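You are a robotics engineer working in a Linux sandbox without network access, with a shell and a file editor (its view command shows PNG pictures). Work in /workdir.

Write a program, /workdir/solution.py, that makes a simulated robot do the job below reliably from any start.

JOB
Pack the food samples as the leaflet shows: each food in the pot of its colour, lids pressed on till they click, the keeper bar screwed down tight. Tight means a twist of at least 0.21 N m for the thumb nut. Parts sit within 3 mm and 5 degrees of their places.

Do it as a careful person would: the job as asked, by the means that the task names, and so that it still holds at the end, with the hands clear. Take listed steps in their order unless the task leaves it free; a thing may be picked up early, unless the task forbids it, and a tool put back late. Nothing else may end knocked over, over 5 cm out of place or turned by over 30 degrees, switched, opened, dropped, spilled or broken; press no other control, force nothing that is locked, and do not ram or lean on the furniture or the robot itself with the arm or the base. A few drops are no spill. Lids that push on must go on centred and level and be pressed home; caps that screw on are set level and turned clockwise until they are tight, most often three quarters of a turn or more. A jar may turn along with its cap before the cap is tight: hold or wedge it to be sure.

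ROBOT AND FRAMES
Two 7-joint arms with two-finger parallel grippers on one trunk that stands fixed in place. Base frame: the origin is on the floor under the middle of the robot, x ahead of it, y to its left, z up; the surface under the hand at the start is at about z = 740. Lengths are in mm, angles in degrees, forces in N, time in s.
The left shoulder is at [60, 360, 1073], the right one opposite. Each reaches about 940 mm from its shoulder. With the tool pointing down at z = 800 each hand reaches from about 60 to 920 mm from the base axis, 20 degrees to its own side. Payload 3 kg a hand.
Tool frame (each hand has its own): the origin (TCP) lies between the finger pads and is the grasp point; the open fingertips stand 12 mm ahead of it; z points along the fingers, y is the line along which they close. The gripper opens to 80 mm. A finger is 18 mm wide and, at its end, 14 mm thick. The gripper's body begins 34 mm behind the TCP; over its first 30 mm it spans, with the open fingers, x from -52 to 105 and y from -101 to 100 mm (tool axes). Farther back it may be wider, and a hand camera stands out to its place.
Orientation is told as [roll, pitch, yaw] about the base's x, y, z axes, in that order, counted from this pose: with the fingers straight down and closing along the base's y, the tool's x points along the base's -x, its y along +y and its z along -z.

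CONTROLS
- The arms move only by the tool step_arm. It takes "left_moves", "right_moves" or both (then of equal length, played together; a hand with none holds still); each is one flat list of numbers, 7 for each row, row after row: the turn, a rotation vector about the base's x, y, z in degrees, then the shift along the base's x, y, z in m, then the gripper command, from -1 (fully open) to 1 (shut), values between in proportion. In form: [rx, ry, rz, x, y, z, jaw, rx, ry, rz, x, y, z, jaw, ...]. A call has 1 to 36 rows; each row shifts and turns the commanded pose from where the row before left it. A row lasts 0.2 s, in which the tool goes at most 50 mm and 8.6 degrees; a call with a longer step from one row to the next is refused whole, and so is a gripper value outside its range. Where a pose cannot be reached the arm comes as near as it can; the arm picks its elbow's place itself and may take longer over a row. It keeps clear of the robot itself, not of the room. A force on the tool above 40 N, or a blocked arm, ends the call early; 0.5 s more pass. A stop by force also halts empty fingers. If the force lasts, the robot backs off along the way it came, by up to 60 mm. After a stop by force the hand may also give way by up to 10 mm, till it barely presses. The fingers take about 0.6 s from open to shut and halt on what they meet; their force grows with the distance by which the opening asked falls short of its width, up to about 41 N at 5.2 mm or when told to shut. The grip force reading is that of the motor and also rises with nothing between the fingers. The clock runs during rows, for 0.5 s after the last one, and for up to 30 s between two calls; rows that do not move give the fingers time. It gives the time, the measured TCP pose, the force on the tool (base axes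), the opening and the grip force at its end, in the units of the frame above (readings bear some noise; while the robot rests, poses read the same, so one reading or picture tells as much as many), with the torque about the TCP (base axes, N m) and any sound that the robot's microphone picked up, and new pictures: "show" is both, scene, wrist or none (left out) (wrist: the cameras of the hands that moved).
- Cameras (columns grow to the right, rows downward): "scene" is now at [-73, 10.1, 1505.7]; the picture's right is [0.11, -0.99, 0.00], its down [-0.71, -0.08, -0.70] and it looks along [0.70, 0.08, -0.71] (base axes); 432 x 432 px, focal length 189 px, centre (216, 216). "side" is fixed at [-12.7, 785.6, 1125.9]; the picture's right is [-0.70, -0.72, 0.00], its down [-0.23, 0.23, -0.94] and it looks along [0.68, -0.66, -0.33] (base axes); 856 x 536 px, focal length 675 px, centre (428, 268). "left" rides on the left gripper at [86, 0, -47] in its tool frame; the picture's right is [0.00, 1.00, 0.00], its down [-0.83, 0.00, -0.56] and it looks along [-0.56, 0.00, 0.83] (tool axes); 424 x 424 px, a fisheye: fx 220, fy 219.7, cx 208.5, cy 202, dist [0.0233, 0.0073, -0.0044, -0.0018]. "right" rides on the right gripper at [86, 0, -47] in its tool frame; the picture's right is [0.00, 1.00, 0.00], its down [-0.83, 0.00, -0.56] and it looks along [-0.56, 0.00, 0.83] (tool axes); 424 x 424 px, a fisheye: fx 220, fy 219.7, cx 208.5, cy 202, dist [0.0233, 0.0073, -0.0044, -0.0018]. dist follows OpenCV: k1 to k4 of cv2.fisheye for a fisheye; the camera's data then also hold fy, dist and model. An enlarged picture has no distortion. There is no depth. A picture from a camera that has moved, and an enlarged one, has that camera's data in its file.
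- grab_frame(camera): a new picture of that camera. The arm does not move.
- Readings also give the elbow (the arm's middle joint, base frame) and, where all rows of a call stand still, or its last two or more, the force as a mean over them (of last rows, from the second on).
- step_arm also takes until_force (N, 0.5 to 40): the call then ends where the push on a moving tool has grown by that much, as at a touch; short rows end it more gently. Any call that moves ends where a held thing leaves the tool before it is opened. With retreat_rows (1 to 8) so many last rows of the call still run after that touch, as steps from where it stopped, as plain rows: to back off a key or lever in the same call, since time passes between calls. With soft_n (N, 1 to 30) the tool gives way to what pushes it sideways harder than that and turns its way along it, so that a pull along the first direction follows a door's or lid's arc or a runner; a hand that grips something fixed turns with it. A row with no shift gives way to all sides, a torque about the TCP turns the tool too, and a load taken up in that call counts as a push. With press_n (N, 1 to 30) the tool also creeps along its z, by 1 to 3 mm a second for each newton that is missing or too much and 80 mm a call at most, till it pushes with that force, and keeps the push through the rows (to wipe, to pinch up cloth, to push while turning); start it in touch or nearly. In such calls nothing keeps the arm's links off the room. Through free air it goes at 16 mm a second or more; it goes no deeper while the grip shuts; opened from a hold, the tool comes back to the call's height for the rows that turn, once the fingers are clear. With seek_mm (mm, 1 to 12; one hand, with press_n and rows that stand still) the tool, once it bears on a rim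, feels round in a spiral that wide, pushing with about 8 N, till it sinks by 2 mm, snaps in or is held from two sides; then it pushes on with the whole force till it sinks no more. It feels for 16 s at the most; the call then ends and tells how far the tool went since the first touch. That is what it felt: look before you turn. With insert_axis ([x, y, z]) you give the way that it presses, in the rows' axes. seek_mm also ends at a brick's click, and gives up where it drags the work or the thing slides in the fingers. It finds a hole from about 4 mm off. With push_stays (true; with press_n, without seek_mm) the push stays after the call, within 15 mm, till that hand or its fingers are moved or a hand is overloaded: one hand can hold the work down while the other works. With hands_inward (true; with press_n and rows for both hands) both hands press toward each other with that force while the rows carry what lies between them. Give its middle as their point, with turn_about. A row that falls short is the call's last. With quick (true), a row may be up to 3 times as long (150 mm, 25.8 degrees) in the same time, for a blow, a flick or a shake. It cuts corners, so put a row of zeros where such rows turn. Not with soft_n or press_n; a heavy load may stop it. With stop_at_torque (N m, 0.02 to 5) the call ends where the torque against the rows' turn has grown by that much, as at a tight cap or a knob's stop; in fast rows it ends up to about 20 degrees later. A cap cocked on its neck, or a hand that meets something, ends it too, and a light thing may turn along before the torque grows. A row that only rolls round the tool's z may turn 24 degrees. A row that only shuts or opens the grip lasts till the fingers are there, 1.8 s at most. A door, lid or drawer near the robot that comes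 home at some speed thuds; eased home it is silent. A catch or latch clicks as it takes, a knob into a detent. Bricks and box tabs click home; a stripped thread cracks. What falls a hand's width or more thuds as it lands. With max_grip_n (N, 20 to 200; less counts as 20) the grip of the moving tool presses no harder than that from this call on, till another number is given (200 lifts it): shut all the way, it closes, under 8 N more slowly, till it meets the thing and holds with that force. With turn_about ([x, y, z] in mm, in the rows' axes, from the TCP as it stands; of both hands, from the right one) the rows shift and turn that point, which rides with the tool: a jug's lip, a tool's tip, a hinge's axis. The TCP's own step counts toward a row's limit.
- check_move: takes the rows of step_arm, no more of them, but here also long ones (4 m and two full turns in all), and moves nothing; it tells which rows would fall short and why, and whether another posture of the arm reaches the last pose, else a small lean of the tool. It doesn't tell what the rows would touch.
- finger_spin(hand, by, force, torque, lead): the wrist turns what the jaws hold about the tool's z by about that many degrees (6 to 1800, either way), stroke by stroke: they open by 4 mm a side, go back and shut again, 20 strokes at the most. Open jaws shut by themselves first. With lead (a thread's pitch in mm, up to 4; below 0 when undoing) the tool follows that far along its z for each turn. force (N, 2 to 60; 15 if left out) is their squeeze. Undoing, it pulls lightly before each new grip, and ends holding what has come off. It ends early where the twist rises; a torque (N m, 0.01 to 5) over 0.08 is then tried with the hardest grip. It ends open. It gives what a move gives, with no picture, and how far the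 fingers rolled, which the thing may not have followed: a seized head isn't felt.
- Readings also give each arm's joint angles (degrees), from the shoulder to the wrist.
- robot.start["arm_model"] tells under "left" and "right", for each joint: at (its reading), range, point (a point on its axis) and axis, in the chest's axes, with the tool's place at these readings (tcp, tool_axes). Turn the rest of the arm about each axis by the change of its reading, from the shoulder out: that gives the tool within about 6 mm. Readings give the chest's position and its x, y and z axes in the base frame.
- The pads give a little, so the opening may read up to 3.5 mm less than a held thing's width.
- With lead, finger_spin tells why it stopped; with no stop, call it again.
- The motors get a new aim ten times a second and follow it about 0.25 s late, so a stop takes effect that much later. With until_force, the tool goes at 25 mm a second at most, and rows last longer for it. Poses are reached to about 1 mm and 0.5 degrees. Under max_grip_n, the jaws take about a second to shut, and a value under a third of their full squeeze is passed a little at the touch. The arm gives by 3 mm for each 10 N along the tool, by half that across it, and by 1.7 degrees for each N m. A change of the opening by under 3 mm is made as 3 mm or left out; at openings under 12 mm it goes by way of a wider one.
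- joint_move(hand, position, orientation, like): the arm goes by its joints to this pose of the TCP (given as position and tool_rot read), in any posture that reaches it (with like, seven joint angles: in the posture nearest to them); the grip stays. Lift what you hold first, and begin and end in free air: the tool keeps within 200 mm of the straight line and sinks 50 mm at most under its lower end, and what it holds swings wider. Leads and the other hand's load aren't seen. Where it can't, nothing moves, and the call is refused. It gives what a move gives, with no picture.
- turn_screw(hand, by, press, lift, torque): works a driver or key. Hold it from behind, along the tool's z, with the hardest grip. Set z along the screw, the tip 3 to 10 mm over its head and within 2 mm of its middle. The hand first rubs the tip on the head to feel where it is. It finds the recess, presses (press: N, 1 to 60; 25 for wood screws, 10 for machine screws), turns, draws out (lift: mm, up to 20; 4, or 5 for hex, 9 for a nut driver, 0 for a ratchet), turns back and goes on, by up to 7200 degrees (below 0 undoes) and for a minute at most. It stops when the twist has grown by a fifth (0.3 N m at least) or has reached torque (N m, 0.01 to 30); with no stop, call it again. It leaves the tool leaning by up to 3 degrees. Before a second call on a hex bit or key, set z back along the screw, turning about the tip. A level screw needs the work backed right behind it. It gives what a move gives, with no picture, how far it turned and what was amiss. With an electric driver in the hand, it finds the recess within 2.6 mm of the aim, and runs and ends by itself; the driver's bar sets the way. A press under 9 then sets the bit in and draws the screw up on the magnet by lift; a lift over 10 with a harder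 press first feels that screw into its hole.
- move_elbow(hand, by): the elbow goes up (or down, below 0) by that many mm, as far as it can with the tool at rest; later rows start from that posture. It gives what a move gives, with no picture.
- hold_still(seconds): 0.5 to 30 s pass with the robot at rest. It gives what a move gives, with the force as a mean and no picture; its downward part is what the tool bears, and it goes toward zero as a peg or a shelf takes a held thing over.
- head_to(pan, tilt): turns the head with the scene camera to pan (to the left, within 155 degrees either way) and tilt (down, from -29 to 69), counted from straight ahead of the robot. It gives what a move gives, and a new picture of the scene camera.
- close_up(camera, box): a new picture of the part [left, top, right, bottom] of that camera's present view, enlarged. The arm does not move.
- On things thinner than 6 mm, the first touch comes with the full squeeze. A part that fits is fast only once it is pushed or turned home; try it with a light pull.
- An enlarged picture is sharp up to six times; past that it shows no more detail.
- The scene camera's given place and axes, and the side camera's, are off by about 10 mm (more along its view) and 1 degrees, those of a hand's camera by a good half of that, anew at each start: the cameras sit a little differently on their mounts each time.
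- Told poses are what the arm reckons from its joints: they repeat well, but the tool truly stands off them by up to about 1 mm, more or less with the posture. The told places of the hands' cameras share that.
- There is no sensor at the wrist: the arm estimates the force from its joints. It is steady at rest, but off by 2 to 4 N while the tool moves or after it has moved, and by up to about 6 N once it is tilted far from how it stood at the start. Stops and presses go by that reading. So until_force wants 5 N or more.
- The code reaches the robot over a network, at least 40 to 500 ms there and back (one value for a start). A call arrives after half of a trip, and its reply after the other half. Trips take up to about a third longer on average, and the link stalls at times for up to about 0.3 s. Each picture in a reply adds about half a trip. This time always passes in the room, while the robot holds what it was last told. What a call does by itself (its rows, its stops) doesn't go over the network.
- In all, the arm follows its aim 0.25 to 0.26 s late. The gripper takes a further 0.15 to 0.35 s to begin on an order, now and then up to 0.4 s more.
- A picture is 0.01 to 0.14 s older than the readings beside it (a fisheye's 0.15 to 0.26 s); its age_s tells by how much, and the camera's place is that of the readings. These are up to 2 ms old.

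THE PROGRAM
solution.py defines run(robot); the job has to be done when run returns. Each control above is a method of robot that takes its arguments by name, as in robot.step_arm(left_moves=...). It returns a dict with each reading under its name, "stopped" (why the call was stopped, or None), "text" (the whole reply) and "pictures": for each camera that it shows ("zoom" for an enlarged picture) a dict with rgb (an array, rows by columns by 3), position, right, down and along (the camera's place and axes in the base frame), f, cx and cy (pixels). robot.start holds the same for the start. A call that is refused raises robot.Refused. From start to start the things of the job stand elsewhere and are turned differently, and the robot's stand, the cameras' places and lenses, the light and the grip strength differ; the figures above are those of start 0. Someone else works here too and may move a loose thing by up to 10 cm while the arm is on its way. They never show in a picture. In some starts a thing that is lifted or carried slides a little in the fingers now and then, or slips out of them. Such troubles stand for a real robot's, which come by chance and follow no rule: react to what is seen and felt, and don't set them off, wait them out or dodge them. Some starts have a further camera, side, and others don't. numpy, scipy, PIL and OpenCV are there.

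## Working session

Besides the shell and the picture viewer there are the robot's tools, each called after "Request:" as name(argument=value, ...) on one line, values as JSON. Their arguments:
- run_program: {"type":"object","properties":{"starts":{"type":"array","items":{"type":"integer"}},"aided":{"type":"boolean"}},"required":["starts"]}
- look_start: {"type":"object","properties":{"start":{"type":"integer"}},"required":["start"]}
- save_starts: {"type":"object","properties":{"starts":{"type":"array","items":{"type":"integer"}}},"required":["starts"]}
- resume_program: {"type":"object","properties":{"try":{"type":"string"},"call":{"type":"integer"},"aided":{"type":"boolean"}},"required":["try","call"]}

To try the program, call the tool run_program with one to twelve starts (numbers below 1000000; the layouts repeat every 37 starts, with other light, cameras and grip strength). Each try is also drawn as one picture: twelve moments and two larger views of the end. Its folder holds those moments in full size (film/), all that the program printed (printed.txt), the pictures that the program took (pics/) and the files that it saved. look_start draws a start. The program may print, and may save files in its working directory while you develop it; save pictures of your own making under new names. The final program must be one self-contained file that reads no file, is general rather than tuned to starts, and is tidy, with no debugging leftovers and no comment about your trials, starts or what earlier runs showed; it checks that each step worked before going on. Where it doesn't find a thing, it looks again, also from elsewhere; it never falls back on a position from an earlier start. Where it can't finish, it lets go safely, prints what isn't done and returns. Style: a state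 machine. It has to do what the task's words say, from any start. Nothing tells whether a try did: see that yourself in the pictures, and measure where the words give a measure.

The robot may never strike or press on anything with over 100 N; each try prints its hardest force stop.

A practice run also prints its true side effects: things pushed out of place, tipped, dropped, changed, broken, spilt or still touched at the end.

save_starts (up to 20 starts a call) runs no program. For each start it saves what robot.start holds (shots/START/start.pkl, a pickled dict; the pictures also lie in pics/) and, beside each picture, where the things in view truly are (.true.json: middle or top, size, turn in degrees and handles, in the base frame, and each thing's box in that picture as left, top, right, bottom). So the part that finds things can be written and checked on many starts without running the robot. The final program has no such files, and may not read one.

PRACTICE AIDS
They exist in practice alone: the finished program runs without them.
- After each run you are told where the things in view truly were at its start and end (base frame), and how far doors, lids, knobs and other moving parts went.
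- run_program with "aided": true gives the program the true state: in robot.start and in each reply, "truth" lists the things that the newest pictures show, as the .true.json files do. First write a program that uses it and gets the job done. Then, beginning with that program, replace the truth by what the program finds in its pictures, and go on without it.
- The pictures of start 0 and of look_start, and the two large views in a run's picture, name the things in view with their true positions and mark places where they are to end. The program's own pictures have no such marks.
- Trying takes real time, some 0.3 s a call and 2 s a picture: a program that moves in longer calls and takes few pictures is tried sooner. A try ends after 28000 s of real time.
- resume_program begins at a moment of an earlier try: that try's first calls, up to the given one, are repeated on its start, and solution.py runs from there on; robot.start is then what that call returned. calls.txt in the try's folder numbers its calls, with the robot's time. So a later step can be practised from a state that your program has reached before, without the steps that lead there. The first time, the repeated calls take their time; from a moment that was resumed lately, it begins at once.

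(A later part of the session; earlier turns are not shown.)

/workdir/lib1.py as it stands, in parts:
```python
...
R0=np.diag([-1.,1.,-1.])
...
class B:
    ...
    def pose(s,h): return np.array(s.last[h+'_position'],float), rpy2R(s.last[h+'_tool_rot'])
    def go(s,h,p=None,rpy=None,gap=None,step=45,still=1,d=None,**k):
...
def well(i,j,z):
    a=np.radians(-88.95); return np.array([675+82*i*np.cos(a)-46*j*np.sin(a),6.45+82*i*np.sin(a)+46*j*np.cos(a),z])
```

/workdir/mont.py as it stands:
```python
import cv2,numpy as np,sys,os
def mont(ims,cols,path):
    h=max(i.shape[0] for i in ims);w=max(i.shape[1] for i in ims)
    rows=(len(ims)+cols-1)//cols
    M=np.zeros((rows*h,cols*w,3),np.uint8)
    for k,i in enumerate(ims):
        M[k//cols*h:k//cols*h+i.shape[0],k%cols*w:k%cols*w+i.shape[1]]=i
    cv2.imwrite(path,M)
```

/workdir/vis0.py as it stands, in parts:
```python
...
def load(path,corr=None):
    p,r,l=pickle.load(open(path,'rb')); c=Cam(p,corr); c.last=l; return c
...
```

```bash
cd /workdir; D=$(ls -d runs/008*); sed 's/stops so far: 1, the hardest at 40 N//; s/the commanded pose now lies.*got//' $D/printed.txt | cut -c1-420; tail -1 $D/calls.txt; python3 -c "
from mont import *
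d='$D/'
ims=[cv2.imread(d+f's{n}.png')[50:474,200:624] for n in range(4)]
mont(ims,4,'v.png')
"
```

```text
245.3 r [676.0, 6.7, 828.8] [0.1, -0.2, 0.2] F [-2.6, -0.1, 1.1] gap 28.6 41.0  stopped in row 3 (right hand): the force on the tool changed by as much as was asked; 
309.4 r [674.3, 6.4, 825.6] [0.1, -0.6, -90.8] F [-2.1, 2.4, 1.5] gap 44.8 0.0  fingers rolled: 990.0 strokes: 7
[-0.17, -0.48, -0.04]
{'name': 'sample carrier', 'centre': [674.0, 7.0, 782.0], 'size': [250.0, 188.0, 84.0], 'yaw': -89.0, 'tilt': 0, 'foot_top_z': [740.0, 824.0]}
372.5 r [674.9, 6.1, 822.2] [-0.7, -0.3, -91.5] F [-0.5, 1.2, -0.3] gap 44.8 0.1  fingers rolled: 900.0 strokes: 6
[0.01, -0.18, -0.13]
{'name': 'sample carrier', 'centre': [675.0, 7.0, 782.0], 'size': [250.0, 188.0, 84.0], 'yaw': -89.0, 'tilt': 0, 'foot_top_z': [740.0, 824.0]}
407.3 r [674.8, 6.3, 822.0] [0.6, 0.3, -14.5] F [-3.4, 1.6, 1.4] gap 29.1 20.2 heard: pop, pop  fingers rolled: 311.0 strokes: 4 stopped: it has come off its thread and is still held
[-0.19, -0.33, -0.02]
{'name': 'sample carrier', 'centre': [675.0, 7.0, 782.0], 'size': [250.0, 188.0, 84.0], 'yaw': -89.0, 'tilt': 0, 'foot_top_z': [740.0, 824.0]}
time: 407.3
left_position: [599.0, 350.7, 949.0]
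left_tool_rot: [0.0, -0.5, 0.0]
left_wrist_force: [-0.9, 1.2, -0.2]
left_torque: [-0.25, -0.22, 0.08]
left_finger_gap: 80.1
left_grasp_force: 0.1
left_joint angles: [2.1, 7.7, -1.1, 128.5, 0.3, 43.3, 0.8]
left_elbow: [184.0, 356.9, 1375.2]
right_position: [674.8, 6.3, 822.0]
right_tool_rot: [0.6, 0.3, -14.5]
right_wrist_force: [-3.4, 1.6, 1.4]
right_torque: [-0.19, -0.33, -0.02]
right_finger_gap: 29.1
right_grasp_force: 20.2
right_joint angles: [30.4, 47.2, 0.3, 85.2, 0.5, 47.3, 44.8]
right_elbow: [308.0, -213.8, 1227.0]
chest position: [0.1, 0.1, 1073.0]
chest axes: [[1.0, 0.0, 0.0], [0.0, 1.0, 0.0], [0.0, 0.0, 1.0]]
head pan, tilt: [6.3, 45.4]
heard: pop, pop

fingers rolled: 311.0
strokes: 4
stopped: it has come off its thread and is still held
215 407.4 s close_up
```

View /workdir/v.png

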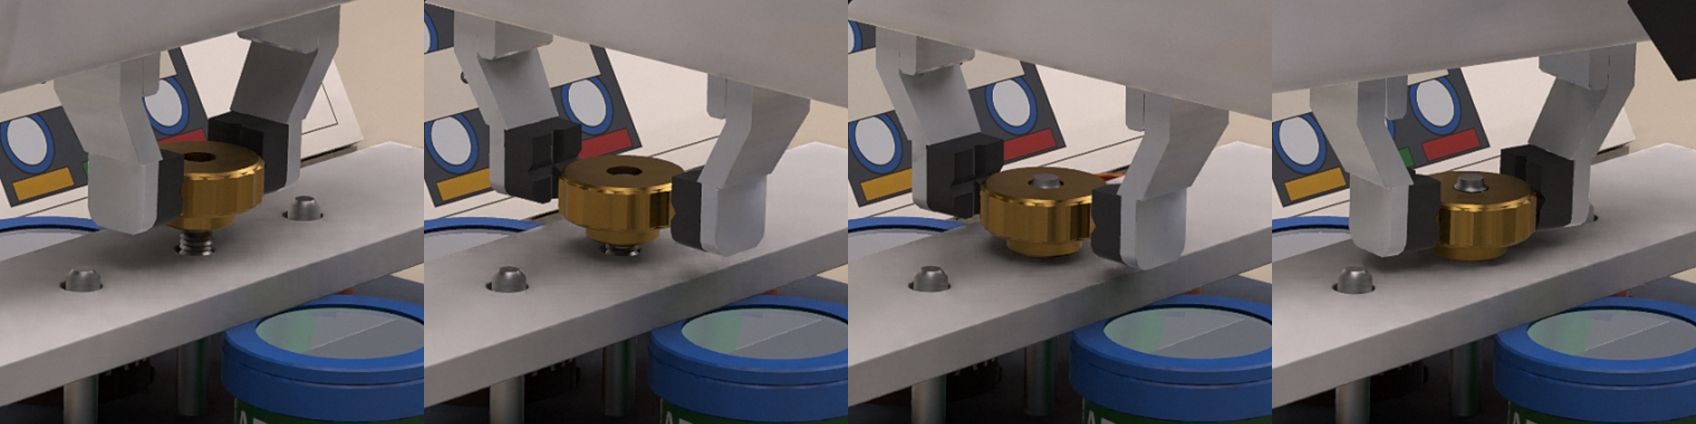

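```bash
cd /workdir; cat > truth.py <<'E'
import json,glob,numpy as np
def truth(s):
    T={}
    for f in glob.glob(f'/workdir/shots/{s}/pics/*.true.json'):
        for t in json.load(open(f))['things']: T[(t['name'],tuple(t['centre']))]=t
    return list(T.values())
E
python3 - <<'E'
from truth import *
S={'l':np.array([60,360]),'r':np.array([60,-360])}
def need(h,xy,z):
    d=np.linalg.norm(np.array(xy[:2])-S[h])
    for a in range(0,50):
        t=np.radians(a); dz=1073-(z+207*np.cos(t)-88*np.sin(t))
        if np.hypot(d-88*np.cos(t)-207*np.sin(t),dz)<=710: return a
    return 99
W={'orange':(1,1),'brown':(0,1),'white':(-1,1),'red':(1,-1),'green':(0,-1),'yellow':(-1,-1)}
F=dict(zip(W,['carrot round','chicken bite','rice ball','watermelon cube','chayote cube','small corn round']))
for s in range(37):
    T={t['name']:t for t in truth(s)}; c=T['sample carrier']; a=np.radians(c['yaw'])
    pk=[];wl=[];fd=[]
    for n,(i,j) in W.items():
        w=np.array(c['centre'][:2])+[82*i*np.cos(a)-46*j*np.sin(a),82*i*np.sin(a)+46*j*np.cos(a)]
        pk.append(need('l',T[n+' sample pot']['centre'],782)); wl.append(need('l',w,790))
        fd.append(min((max(need(h,w,806),need(h,T[F[n]]['centre'],766)),h) for h in 'lr'))
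    print(s,'pots',pk,'wells',wl,'food',' '.join(f'{h}{v}' for v,h in fd),'bar',[need(h,T['keeper bar']['centre'],765) for h in 'lr'],'stud',[need(h,c['centre'],810) for h in 'lr'])
E
cat lib1.py > solution.py; cat >> solution.py <<'E'
def run(robot):
    b=B(robot); h='left'
    b.go('right',[500,-400,1000])
    S=well(0,0,824)
    b.go(h,[650,30,900],[0,0,0],gap=60)
    def probe(yaw,lean,u,v,zmin):
        R=Rot.from_euler('z',yaw,degrees=True).as_matrix()@Rot.from_euler('y',lean,degrees=True).as_matrix()@R0
        rpy=Rot.from_matrix(R@R0).as_euler('xyz',degrees=True); a=np.radians(yaw)
        p=S[:2]+[u*np.cos(a)-v*np.sin(a),u*np.sin(a)+v*np.cos(a)]
        b.show=lambda h:0
        b.go(h,[*p,860],rpy); b.go(h,[*p,zmin],step=5,until_force=7,still=0); st=b.last['stopped']; q,R=b.pose(h)
        print(yaw,lean,u,v,'hit' if st else 'free',q.round(1),'stud in tool',((S-q)@R).round(1)); b.go(h,[*p,860])
    for u in (-56,-48,-40,-32,-24,24,32,40): probe(-90+1,0,u,0,778) if 0 else probe(1,0,u,0,778)
    for u in (60,70,80,90,100,110): probe(1,0,u,0,778)
    for u,v in ((86,25),(86,35),(-40,60),(-40,-60),(-24,90),(-24,-90)): probe(1,0,u,v,778)
E
```

```text
0 pots [0, 0, 0, 0, 0, 0] wells [0, 0, 0, 0, 0, 0] food l0 r0 r1 r0 l0 l0 bar [99, 0] stud [0, 0]
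1 pots [20, 0, 0, 0, 0, 23] wells [16, 6, 0, 0, 0, 0] food r11 l20 l27 r0 r0 l5 bar [99, 0] stud [0, 11]
2 pots [23, 0, 0, 0, 0, 0] wells [0, 0, 0, 0, 0, 0] food l0 l0 l0 r0 l0 l0 bar [15, 0] stud [0, 0]
3 pots [0, 0, 21, 0, 38, 0] wells [0, 0, 0, 0, 0, 0] food l0 l8 l9 r0 l0 l0 bar [99, 2] stud [0, 4]
4 pots [0, 0, 0, 12, 0, 0] wells [6, 0, 0, 0, 0, 0] food r0 r0 r0 r0 r0 r0 bar [99, 0] stud [0, 0]
5 pots [0, 0, 0, 0, 8, 0] wells [5, 0, 0, 18, 0, 0] food l5 r1 r0 r10 l0 l0 bar [99, 0] stud [0, 0]
6 pots [0, 0, 0, 0, 0, 0] wells [0, 0, 0, 0, 0, 0] food l0 r0 r0 r0 l0 l0 bar [26, 0] stud [0, 0]
7 pots [0, 0, 0, 0, 0, 0] wells [0, 0, 0, 0, 0, 0] food l0 l0 l0 l0 l0 l0 bar [5, 0] stud [0, 0]
8 pots [0, 0, 0, 0, 0, 0] wells [0, 0, 0, 0, 0, 0] food l0 r0 r0 r0 r0 r0 bar [99, 0] stud [0, 0]
9 pots [0, 0, 0, 0, 0, 0] wells [0, 0, 0, 0, 0, 0] food l0 l0 r0 r0 l0 l0 bar [19, 0] stud [0, 0]
10 pots [0, 0, 0, 0, 0, 0] wells [0, 0, 0, 0, 0, 0] food l0 l0 l0 l0 l0 l0 bar [17, 0] stud [0, 0]
11 pots [0, 0, 0, 0, 0, 0] wells [0, 0, 0, 0, 0, 0] food l0 l0 l0 l0 l0 l0 bar [40, 0] stud [0, 0]
12 pots [33, 0, 0, 0, 0, 1] wells [0, 0, 0, 0, 0, 0] food l0 l0 l2 r0 l0 l0 bar [99, 0] stud [0, 0]
13 pots [0, 0, 0, 0, 0, 0] wells [0, 0, 0, 0, 0, 0] food l0 l0 l0 l0 l0 l0 bar [9, 0] stud [0, 0]
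14 pots [0, 0, 0, 0, 0, 0] wells [0, 0, 0, 0, 0, 0] food l0 l0 l0 l0 l0 l0 bar [12, 0] stud [0, 0]
15 pots [0, 0, 0, 0, 0, 0] wells [0, 0, 0, 0, 0, 0] food l0 l0 l0 r0 l0 l0 bar [8, 0] stud [0, 0]
16 pots [0, 0, 0, 0, 0, 0] wells [0, 0, 0, 0, 0, 0] food l0 l0 l0 r0 l0 l0 bar [18, 0] stud [0, 0]
17 pots [0, 0, 0, 0, 0, 0] wells [0, 0, 0, 0, 0, 0] food l0 l0 l0 l0 l0 l0 bar [11, 0] stud [0, 0]
18 pots [0, 0, 0, 0, 0, 0] wells [0, 0, 0, 0, 0, 0] food l0 l0 l0 l0 l0 l0 bar [0, 0] stud [0, 0]
19 pots [0, 0, 0, 0, 0, 0] wells [0, 0, 0, 0, 0, 0] food l0 l0 l0 l0 l0 l0 bar [13, 0] stud [0, 0]
20 pots [0, 0, 0, 0, 0, 17] wells [0, 0, 0, 0, 0, 0] food l0 l0 l0 l0 l0 l0 bar [0, 0] stud [0, 0]
21 pots [0, 0, 15, 0, 0, 0] wells [0, 0, 0, 0, 0, 0] food l0 r0 r13 r0 r0 r0 bar [99, 0] stud [0, 0]
22 pots [0, 0, 0, 0, 0, 10] wells [0, 0, 0, 0, 0, 0] food l0 l0 l0 r0 l0 l0 bar [34, 0] stud [0, 0]
23 pots [28, 0, 4, 0, 0, 12] wells [0, 0, 0, 0, 0, 0] food l0 r4 l11 r0 l0 l0 bar [30, 0] stud [0, 0]
24 pots [31, 0, 0, 0, 0, 0] wells [8, 0, 0, 0, 0, 0] food l7 r23 l99 r0 r0 l13 bar [99, 26] stud [0, 9]
25 pots [0, 0, 17, 0, 0, 0] wells [0, 0, 0, 0, 0, 0] food l0 r0 r0 r0 r0 r0 bar [99, 0] stud [0, 0]
26 pots [32, 0, 0, 0, 0, 0] wells [0, 0, 0, 0, 0, 0] food l0 l0 l0 l4 l0 l0 bar [34, 0] stud [0, 2]
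27 pots [0, 0, 0, 1, 0, 0] wells [0, 0, 0, 0, 0, 0] food l0 l0 l0 l0 l0 l0 bar [18, 0] stud [0, 8]
28 pots [0, 0, 0, 0, 0, 12] wells [0, 0, 0, 0, 0, 0] food l0 l0 l0 r0 l0 l0 bar [27, 0] stud [0, 0]
29 pots [0, 0, 6, 0, 0, 0] wells [0, 0, 0, 0, 0, 0] food l0 l0 l0 r0 l0 l0 bar [2, 0] stud [0, 0]
30 pots [0, 0, 0, 0, 0, 0] wells [0, 0, 0, 0, 0, 0] food l0 l0 l0 l0 l0 l0 bar [0, 0] stud [0, 0]
31 pots [0, 0, 0, 0, 0, 0] wells [0, 0, 0, 0, 0, 0] food l0 l0 l0 l0 l0 l0 bar [4, 0] stud [0, 5]
32 pots [0, 0, 0, 0, 0, 0] wells [0, 0, 0, 0, 0, 0] food l0 r0 r0 r0 l0 l0 bar [99, 0] stud [0, 0]
33 pots [0, 0, 0, 0, 0, 0] wells [0, 0, 0, 0, 0, 0] food l0 l0 l0 l0 l0 l0 bar [0, 0] stud [0, 0]
34 pots [13, 0, 0, 0, 0, 0] wells [0, 0, 0, 0, 0, 0] food l0 l0 l0 l0 l0 l0 bar [22, 0] stud [0, 2]
35 pots [0, 0, 0, 0, 14, 0] wells [4, 0, 0, 0, 0, 0] food l4 r16 l18 r0 r0 l2 bar [99, 3] stud [0, 3]
36 pots [5, 0, 0, 0, 0, 0] wells [0, 0, 0, 0, 0, 0] food l0 l0 l0 l0 l0 l0 bar [8, 0] stud [0, 0]
```

Request:
run_program(starts=[0], aided=true)

```text
start 0: the program ran to its end; ended at 129 s after 62 calls; force stops 0; side effects: none; picture: runs/009_start0/film.png
truly, at the start (base frame, mm): sample carrier middle [675.0, 7.0, 782.0], turned -89.0 degrees; white sample pot middle [735.0, 320.0, 762.0], turned -91.0 degrees; rice ball middle [517.0, -347.0, 756.0], turned -81.0 degrees; brown sample pot middle [652.0, 252.0, 762.0], turned -66.0 degrees; chicken bite middle [592.0, -281.0, 755.0], turned -67.0 degrees; orange sample pot middle [766.0, 449.0, 762.0], turned -122.0 degrees; carrot round middle [529.0, -203.0, 755.0], turned -95.0 degrees; yellow sample pot middle [750.0, 193.0, 762.0], turned 139.0 degrees; small corn round middle [523.0, -275.0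, 754.0], turned -88.0 degrees; green sample pot middle [563.0, 433.0, 762.0], turned -75.0 degrees; chayote cube middle [598.0, -209.0, 755.0], turned -74.0 degrees; red sample pot middle [672.0, 392.0, 762.0], turned -73.0 degrees; watermelon cube middle [587.0, -353.0, 755.0], turned -60.0 degrees; keeper bar middle [714.0, -291.0, 757.0], turned -79.0 degrees; pot lid middle [467.0, 489.0, 747.0], turned 43.0 degrees; pot lid middle [533.0, 349.0, 747.0], turned -71.0 degrees
truly, at the end (base frame, mm): sample carrier middle [675.0, 7.0, 782.0], turned -89.0 degrees; white sample pot middle [735.0, 320.0, 762.0], turned -91.0 degrees; rice ball middle [517.0, -347.0, 756.0], turned -81.0 degrees; brown sample pot middle [652.0, 252.0, 762.0], turned -66.0 degrees; chicken bite middle [592.0, -281.0, 755.0], turned -67.0 degrees; orange sample pot middle [766.0, 449.0, 762.0], turned -122.0 degrees; carrot round middle [529.0, -203.0, 755.0], turned -95.0 degrees; yellow sample pot middle [750.0, 193.0, 762.0], turned 139.0 degrees; small corn round middle [523.0, -275.0, 754.0], turned -88.0 degrees; green sample pot middle [563.0, 433.0, 762.0], turned -75.0 degrees; chayote cube middle [598.0, -209.0, 755.0], turned -74.0 degrees; red sample pot middle [672.0, 392.0, 762.0], turned -73.0 degrees; watermelon cube middle [587.0, -353.0, 755.0], turned -60.0 degrees; keeper bar middle [714.0, -291.0, 757.0], turned -79.0 degrees; pot lid middle [467.0, 489.0, 747.0], turned 43.0 degrees; pot lid middle [533.0, 349.0, 747.0], turned -71.0 degrees
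1.2 r [500.0, -399.9, 1000.0] [0.0, -0.1, 0.0] F [0.8, 1.4, 0.8] gap 80.1 0.1
3.1 l [649.9, 30.5, 900.2] [0.0, -0.1, 0.0] F [-0.6, 1.3, -0.1] gap 59.9 0.1
1 0 -56 0 free [619.    5.5 778.6] stud in tool [-55.9   0.1 -45.5]
1 0 -48 0 free [627.3   5.8 779.6] stud in tool [-47.9  -0.1 -44.2]
1 0 -40 0 free [635.3   6.  779.8] stud in tool [-39.6  -0.2 -44.3]
1 0 -32 0 free [643.2   5.7 779.8] stud in tool [-31.7   0.2 -44.3]
1 0 -24 0 free [651.1   5.8 780.1] stud in tool [-23.8   0.2 -43.9]
1 0 24 0 free [699.1   6.8 780.7] stud in tool [ 24.2  -0.1 -43.3]
1 0 32 0 free [707.2   7.1 781. ] stud in tool [ 32.3  -0.3 -42.9]
1 0 40 0 free [715.2   7.4 781.7] stud in tool [ 40.3  -0.4 -42.2]
1 0 60 0 free [735.3   7.6 782.1] stud in tool [ 60.4  -0.4 -41.8]
1 0 70 0 free [745.5   7.7 782.5] stud in tool [ 70.6  -0.3 -41.4]
1 0 80 0 free [755.3   7.4 782.4] stud in tool [ 80.4   0.1 -41.5]
1 0 90 0 free [765.3   8.  782.7] stud in tool [ 90.4  -0.4 -41.1]
1 0 100 0 free [775.3   8.4 783.6] stud in tool [100.4  -0.6 -40.2]
1 0 110 0 free [782.9   9.5 789.3] stud in tool [107.9  -1.6 -34.7]
1 0 86 25 free [759.3  33.9 788.8] stud in tool [ 84.6 -26.3 -35.3]
1 0 86 35 free [758.5  43.6 789.6] stud in tool [ 84.  -36.  -34.5]
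1 0 -40 60 free [633.   66.7 790. ] stud in tool [-41.2 -60.9 -33.8]
1 0 -40 -60 free [634.4 -53.8 790.3] stud in tool [-41.5  59.6 -33.7]
1 0 -24 90 free [648.2  97.2 790. ] stud in tool [-25.6 -91.2 -33.8]
1 0 -24 -90 free [651.1 -82.6 791.3] stud in tool [-25.2  88.6 -33. ]
```

```bash
cd /workdir; cat lib1.py > solution.py; cat >> solution.py <<'E'
def run(robot):
    b=B(robot); h='left'
    b.go('right',[500,-400,1000])
    S=well(0,0,824)
    b.go(h,[650,30,900],[0,0,0],gap=60)
    def probe(yaw,lean,u,v,zmin):
        R=Rot.from_euler('z',yaw,degrees=True).as_matrix()@Rot.from_euler('y',lean,degrees=True).as_matrix()@R0
        rpy=Rot.from_matrix(R@R0).as_euler('xyz',degrees=True); a=np.radians(yaw)
        p=S[:2]+[u*np.cos(a)-v*np.sin(a),u*np.sin(a)+v*np.cos(a)]
        b.show=lambda h:0
        b.go(h,[*p,870],rpy); z0=b.pose(h)[0][2]; b.go(h,[*p,zmin],step=5,until_force=7,still=0); st=b.last['stopped']; q,R=b.pose(h)
        print(yaw,lean,u,v,z0,str(st)[:20],q.round(1),b.last['left_wrist_force'],'stud in tool',((S-q)@R).round(1),[t[:90] for t in b.last['text'].split('\n') if not t.startswith(('time','left_','right_','chest','head','left joints'))]); b.go(h,[*p,870])
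    for u in (0,12,-12,20,-20): probe(1,0,u,0,778)
    for u,v in ((-30,0),(-45,0),(-60,0),(-40,60),(-40,-60)): probe(1,20,u,v,780)
    for u,v in ((30,0),(45,0),(60,0),(75,0),(90,0),(105,0),(120,0),(95,20),(40,60)): probe(1,-20,u,v,780)
E
```

```text
(no output)
```

Request:
run_program(starts=[0], aided=true)

```text
start 0: the program ran to its end; ended at 122 s after 59 calls; force stops 0; side effects: none; picture: runs/010_start0/film.png
truly, at the start (base frame, mm): sample carrier middle [675.0, 7.0, 782.0], turned -89.0 degrees; white sample pot middle [735.0, 320.0, 762.0], turned -91.0 degrees; rice ball middle [517.0, -347.0, 756.0], turned -81.0 degrees; brown sample pot middle [652.0, 252.0, 762.0], turned -66.0 degrees; chicken bite middle [592.0, -281.0, 755.0], turned -67.0 degrees; orange sample pot middle [766.0, 449.0, 762.0], turned -122.0 degrees; carrot round middle [529.0, -203.0, 755.0], turned -95.0 degrees; yellow sample pot middle [750.0, 193.0, 762.0], turned 139.0 degrees; small corn round middle [523.0, -275.0, 754.0], turned -88.0 degrees; green sample pot middle [563.0, 433.0, 762.0], turned -75.0 degrees; chayote cube middle [598.0, -209.0, 755.0], turned -74.0 degrees; red sample pot middle [672.0, 392.0, 762.0], turned -73.0 degrees; watermelon cube middle [587.0, -353.0, 755.0], turned -60.0 degrees; keeper bar middle [714.0, -291.0, 757.0], turned -79.0 degrees; pot lid middle [467.0, 489.0, 747.0], turned 43.0 degrees; pot lid middle [533.0, 349.0, 747.0], turned -71.0 degrees
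truly, at the end (base frame, mm): sample carrier middle [673.0, 7.0, 782.0], turned -89.0 degrees; white sample pot middle [735.0, 320.0, 762.0], turned -91.0 degrees; rice ball middle [517.0, -347.0, 756.0], turned -81.0 degrees; brown sample pot middle [652.0, 252.0, 762.0], turned -66.0 degrees; chicken bite middle [592.0, -281.0, 755.0], turned -67.0 degrees; orange sample pot middle [766.0, 449.0, 762.0], turned -122.0 degrees; carrot round middle [529.0, -203.0, 755.0], turned -95.0 degrees; yellow sample pot middle [750.0, 193.0, 762.0], turned 139.0 degrees; small corn round middle [523.0, -275.0, 754.0], turned -88.0 degrees; green sample pot middle [563.0, 433.0, 762.0], turned -75.0 degrees; chayote cube middle [598.0, -209.0, 755.0], turned -74.0 degrees; red sample pot middle [672.0, 392.0, 762.0], turned -73.0 degrees; watermelon cube middle [587.0, -353.0, 755.0], turned -60.0 degrees; keeper bar middle [714.0, -291.0, 757.0], turned -79.0 degrees; pot lid middle [467.0, 489.0, 747.0], turned 43.0 degrees; pot lid middle [533.0, 349.0, 747.0], turned -71.0 degrees
-2. ] ['stopped in row 12 (left hand): the force on the tool changed by as much as was asked; the ']
1 0 20 0 870.2 None [696.1   7.4 779.9] [2.2, 1.3, 1.7] stud in tool [ 21.3  -0.4 -44. ] []
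1 0 -20 0 871.7 stopped in row 19 (l [655.    6.7 789.6] [-0.6, 0.4, -0.1] stud in tool [-20.1  -0.4 -34.4] ['stopped in row 19 (left hand): the force on the tool changed by as much as was asked; the ']
1 20 -30 0 870.1 stopped in row 17 (l [646.2   5.4 797.3] [0.2, 0.1, 0.4] stud in tool [-18.    0.4 -34.9] ['stopped in row 17 (left hand): the force on the tool changed by as much as was asked; the ']
1 20 -45 0 870.4 stopped in row 18 (l [630.8   5.7 793.2] [-0.1, -0.3, -0.5] stud in tool [-31.2  -0.3 -44. ] ['stopped in row 18 (left hand): the force on the tool changed by as much as was asked; the ']
1 20 -60 0 869.6 stopped in row 16 (l [613.2   5.9 800.2] [0.1, -0.3, -0.9] stud in tool [-49.6  -0.3 -43.8] ['stopped in row 16 (left hand): the force on the tool changed by as much as was asked; the ']
1 20 -40 60 870.1 None [634.6  65.1 780.8] [-1.3, -0.3, 1.2] stud in tool [-22.7 -59.5 -53.7] []
1 20 -40 -60 869.6 None [635.9 -54.8 780.8] [-2.9, -1.0, 2.9] stud in tool [-23.5  60.6 -54. ] []
1 -20 30 0 870.0 stopped in row 18 (l [709.4   7.3 789.6] [-1.2, 0.4, -0.5] stud in tool [ 21.   -0.  -43.9] ['stopped in row 18 (left hand): the force on the tool changed by as much as was asked; the ']
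1 -20 45 0 870.0 None [719.7   7.1 780.5] [-1.0, 0.9, -0.2] stud in tool [ 26.9  -0.  -56.3] []
1 -20 60 0 870.5 None [734.4   6.5 780.5] [-1.7, 1.4, 0.4] stud in tool [ 40.7   0.8 -61.3] []
1 -20 75 0 870.2 None [749.7   7.5 779.9] [-0.1, 1.4, -0.2] stud in tool [ 54.9   0.1 -67.2] []
1 -20 90 0 870.0 stopped in row 17 (l [764.    7.3 793.8] [-0.9, 0.8, -1.0] stud in tool [ 73.3   0.4 -58.8] ['stopped in row 17 (left hand): the force on the tool changed by as much as was asked; the ']
1 -20 105 0 870.3 stopped in row 14 (l [780.8   8.4 811.2] [0.6, 0.6, -0.5] stud in tool [ 95.1   0.4 -48.2] ['stopped in row 14 (left hand): the force on the tool changed by as much as was asked; the ']
1 -20 120 0 869.2 stopped in row 16 (l [795.2   8.9 801.9] [-0.8, 0.4, -1.2] stud in tool [105.6  -1.1 -61.5] ['stopped in row 16 (left hand): the force on the tool changed by as much as was asked; the ']
1 -20 95 20 870.7 None [769.4  27.9 780.4] [-0.2, 1.2, 1.0] stud in tool [ 73.7 -19.6 -73.9] []
1 -20 40 60 869.9 None [713.8  66.9 780. ] [-0.4, -0.2, -0.2] stud in tool [ 22.2 -59.7 -55.1] []
```

```bash
cd /workdir && ls && cat vis0.py && cat lib1.py && cat ba1.py
```

```text
ba0.pkl
ba0.py
ba1.py
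lib0.py
lib1.py
meas.py
mont.py
pics
runs
shots
solution.py
start0
truth.py
v.png
v2.png
vis0.py
import numpy as np, cv2, pickle
from scipy.spatial.transform import Rotation as Rot
from scipy.optimize import least_squares
from scipy import ndimage as ndi
class Cam:
    def __init__(s,p,corr=None):
        s.p=p; s.rgb=p['rgb']
        R=np.stack([p['right'],p['down'],p['along']],1).astype(float); u,_,v=np.linalg.svd(R); s.R0=u@v; s.o0=np.array(p['position'],float)
        s.k=np.array(p['dist']) if p.get('model')=='fisheye' else None
        s.f=np.array([p['f'],p.get('fy',p['f'])]); s.c=np.array([p['cx'],p['cy']],float)
        s.set(corr)
        s.img=cv2.GaussianBlur(s.rgb.astype(np.float32),(0,0),0.7)
    def set(s,c):
        c=np.zeros(6) if c is None else np.asarray(c)
        s.R=s.R0@Rot.from_rotvec(c[3:6],degrees=True).as_matrix(); s.o=s.o0+s.R0@c[:3]; s.fs=1+(c[6]/100 if len(c)>6 else 0)
    def proj(s,P):
        q=(np.asarray(P,float)-s.o)@s.R
        if s.k is None: n=q[...,:2]/np.maximum(q[...,2:],1e-3)
        else:
            r=np.maximum(np.hypot(q[...,0],q[...,1]),1e-9); t=np.minimum(np.arctan2(r,q[...,2]),1.45); t2=t*t
            n=q[...,:2]*(t*(1+t2*(s.k[0]+t2*(s.k[1]+t2*(s.k[2]+t2*s.k[3]))))/r)[...,None]
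        return n*s.f*s.fs+s.c+OFF
    def ray(s,uv):
        n=(np.asarray(uv,float)-s.c-OFF)/s.f/s.fs
        if s.k is None: d=np.concatenate([n,np.ones_like(n[...,:1])],-1)
        else:
            td=np.maximum(np.hypot(n[...,0],n[...,1]),1e-9); t=td.copy()
            for _ in range(6): t2=t*t; t=td/(1+t2*(s.k[0]+t2*(s.k[1]+t2*(s.k[2]+t2*s.k[3]))))
            d=np.concatenate([n*(np.sin(t)/td)[...,None],np.cos(t)[...,None]],-1)
        return d@s.R.T
    def onz(s,uv,z):
        d=s.ray(uv); return s.o+d*((z-s.o[2])/d[...,2:])
    def sample(s,uv,img=None):
        uv=np.asarray(uv,np.float32)
        return cv2.remap(s.img if img is None else img,uv[...,0],uv[...,1],cv2.INTER_LINEAR)
OFF=np.array([-0.5,-0.5])
def load(path,corr=None):
    p,r,l=pickle.load(open(path,'rb')); c=Cam(p,corr); c.last=l; return c
def ortho(c,cx,cy,yaw,z,w,h,res):
    a=np.radians(yaw); U,V=np.meshgrid(np.arange(-w/2,w/2,res),np.arange(h/2,-h/2,-res))
    P=np.stack([cx+U*np.cos(a)-V*np.sin(a),cy+U*np.sin(a)+V*np.cos(a),0*U+z],-1)
    return c.sample(c.proj(P),c.rgb)
def circ(c,r,z,n=48,a0=0,a1=360):
    a=np.radians(np.linspace(a0,a1,n,endpoint=False)); N=np.stack([np.cos(a),np.sin(a),0*a],1)
    return np.array([c[0],c[1],z])+r*N, np.stack([-N[:,1],N[:,0],0*a],1)
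def seg(a,b,n):
    a=np.array(a,float);b=np.array(b,float);t=(np.arange(n)+.5)/n
    return a+t[:,None]*(b-a), np.tile((b-a)/np.linalg.norm(b-a),(n,1))
def edges(c,P,T,rng,step=0.25):
    uv=c.proj(P); t=c.proj(P+0.3*T)-uv; t/=np.linalg.norm(t,axis=1,keepdims=True)+1e-9; n=np.stack([t[:,1],-t[:,0]],1)
    s=np.arange(-rng-1,rng+1.01,step)
    prof=sum(c.sample(uv[:,None]+n[:,None]*s[None,:,None]+t[:,None]*k) for k in (-1,0,1))/3
    d=int(round(.75/step)); g=np.linalg.norm(prof[:,2*d:]-prof[:,:-2*d],axis=2); s=s[d:-d]
    w=g*np.exp(-.5*(s/(rng*1.0))**2)
    i=np.clip(w.argmax(1),2,len(s)-3); r=np.arange(len(i))
    for _ in range(3):
        i=np.clip(i+(g[r,i+1]>g[r,i])-(g[r,i-1]>g[r,i]).astype(int),2,len(s)-3)
    a,b,e=g[r,i-2],g[r,i],g[r,i+2]; o=np.clip(.5*(a-e)/np.minimum(a-2*b+e,-1e-6),-1,1)*2*step
    H,W=c.rgb.shape[:2]
    ok=(uv>4).all(1)&(uv<[W-5,H-5]).all(1)
    if c.k is not None: ok&=(np.linalg.norm(uv-c.c,axis=1)<232)&(uv[:,1]<262)
    return uv+n*(s[i]+o)[:,None],n,b*ok
import numpy as np, cv2, pickle
from scipy.spatial.transform import Rotation as Rot
R0=np.diag([-1.,1.,-1.])
def rpy2R(a): return Rot.from_euler('xyz',a,degrees=True).as_matrix()@R0
class B:
    def __init__(s,robot):
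        s.r=robot; s.last=robot.start; s.jaw={h:1-s.last[h+'_finger_gap']/40 if s.last[h+'_grasp_force']<5 else 1 for h in('left','right')}
        s.jaw={h:max(-1,v) for h,v in s.jaw.items()}
        s.cmd={h:s.pose(h) for h in ('left','right')}
    def pose(s,h): return np.array(s.last[h+'_position'],float), rpy2R(s.last[h+'_tool_rot'])
    def go(s,h,p=None,rpy=None,gap=None,step=45,still=1,d=None,**k):
        if gap is not None: s.jaw[h]=1-gap/40
        p0,Ra=s.cmd[h]; R=Ra if rpy is None else rpy2R(rpy)
        p=p0+(0 if d is None else np.array(d)) if p is None else np.array(p,float)
        d=p-p0; w=Rot.from_matrix(R@Ra.T).as_rotvec(degrees=True)
        n=int(max(1,np.ceil(np.linalg.norm(d)/step),np.ceil(np.linalg.norm(w)/8)))
        rows=[list(w/n)+list(d/n/1000)+[s.jaw[h]]]*n+[[0]*6+[s.jaw[h]]]*still
        s.last=s.r.step_arm(**{h+'_moves':[float(x) for r in rows for x in r]},**k)
        s.cmd[h]=(p,R)
        if s.last['stopped'] or 'press_n' in k: s.cmd[h]=s.pose(h)
        s.show(h); return s.last
    def fine(s,h,p,rpy=None):
        s.go(h,p,rpy)
        for i in range(3):
            e=np.array(p)-s.pose(h)[0]
            if np.linalg.norm(e[:2])<.35: break
            s.go(h,d=e*[.8,.8,0])
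    def show(s,h):
        l=s.last; ex=[t for t in l['text'].split('\n') if not t.startswith(('time','left_','right_','chest','head','left joints','right joints'))]
        print(l['time'],h[0],l[h+'_position'],l[h+'_tool_rot'],'F',l[h+'_wrist_force'],'gap',l[h+'_finger_gap'],l[h+'_grasp_force'],*ex)
    def snap(s,cam,name,box=None):
        r=s.r.grab_frame(camera=cam) if box is None else s.r.close_up(camera=cam,box=box)
        p=list(r['pictures'].values())[0]
        pickle.dump((p,{k:v for k,v in r.items() if k!='pictures'},{k:v for k,v in s.last.items() if k!='pictures'}),open(name+'.pkl','wb'))
        cv2.imwrite(name+'.png',p['rgb'][...,::-1]); s.T={t['name']:t for t in r.get('truth',[])}
        return p
def well(i,j,z):
    a=np.radians(-88.95); return np.array([675+82*i*np.cos(a)-46*j*np.sin(a),6.45+82*i*np.sin(a)+46*j*np.cos(a),z])
from vis0 import *
np.set_printoptions(suppress=True,linewidth=200)
exec(open('ba0.py').read().split('for hands in')[0])
x0=pickle.load(open('ba0.pkl','rb'))
for h in ('left','right'):
  cams=[load(f'runs/004_start0/{h}_c{k}.pkl') for k in [0,1,2,3,4,5,6,7,8,9,'z0','z1']]
  base=[(c.f.copy(),c.c.copy(),None if c.k is None else c.k.copy()) for c in cams]
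  x=np.concatenate([x0[:10],x0[10:16] if h=='left' else x0[17:23],np.zeros(8)]); x[6:9]=33,75.5,92.5
  def setc(x):
    for c,b in zip(cams,base):
        c.set(x[10:16])
        if c.k is not None: c.f=b[0]*(1+x[16]/100); c.c=b[1]+x[17:19]; c.k=b[2]+[x[22]/100,x[23]/100,0,0]
        else: c.f=b[0]*(1+x[19]/100); c.c=b[1]+x[20:22]
  for rng in (2.5,2,2):
    setc(x); P,T=world(x,*model(x[3:10])); obs=[edges(c,P,T,rng) for c in cams]
    def f(y,sep=False):
        setc(y); P,T=world(y,*model(y[3:10]))
        r=[(((c.proj(P)-o[0])*o[1]).sum(1))[o[2]>8] for c,o in zip(cams,obs)]
        if sep: return r
        return np.concatenate(r+[(y[3:5]-[82,46])*100,y[16:]*.3])
    r=least_squares(f,x,loss='cauchy',f_scale=.4);x=r.x
  print(h,x.round(2)); print([round(float(np.median(abs(r))),2) for r in f(x,True)])
  print((np.sqrt(np.diag(np.linalg.inv(r.jac.T@r.jac)))*.25).round(2))
```

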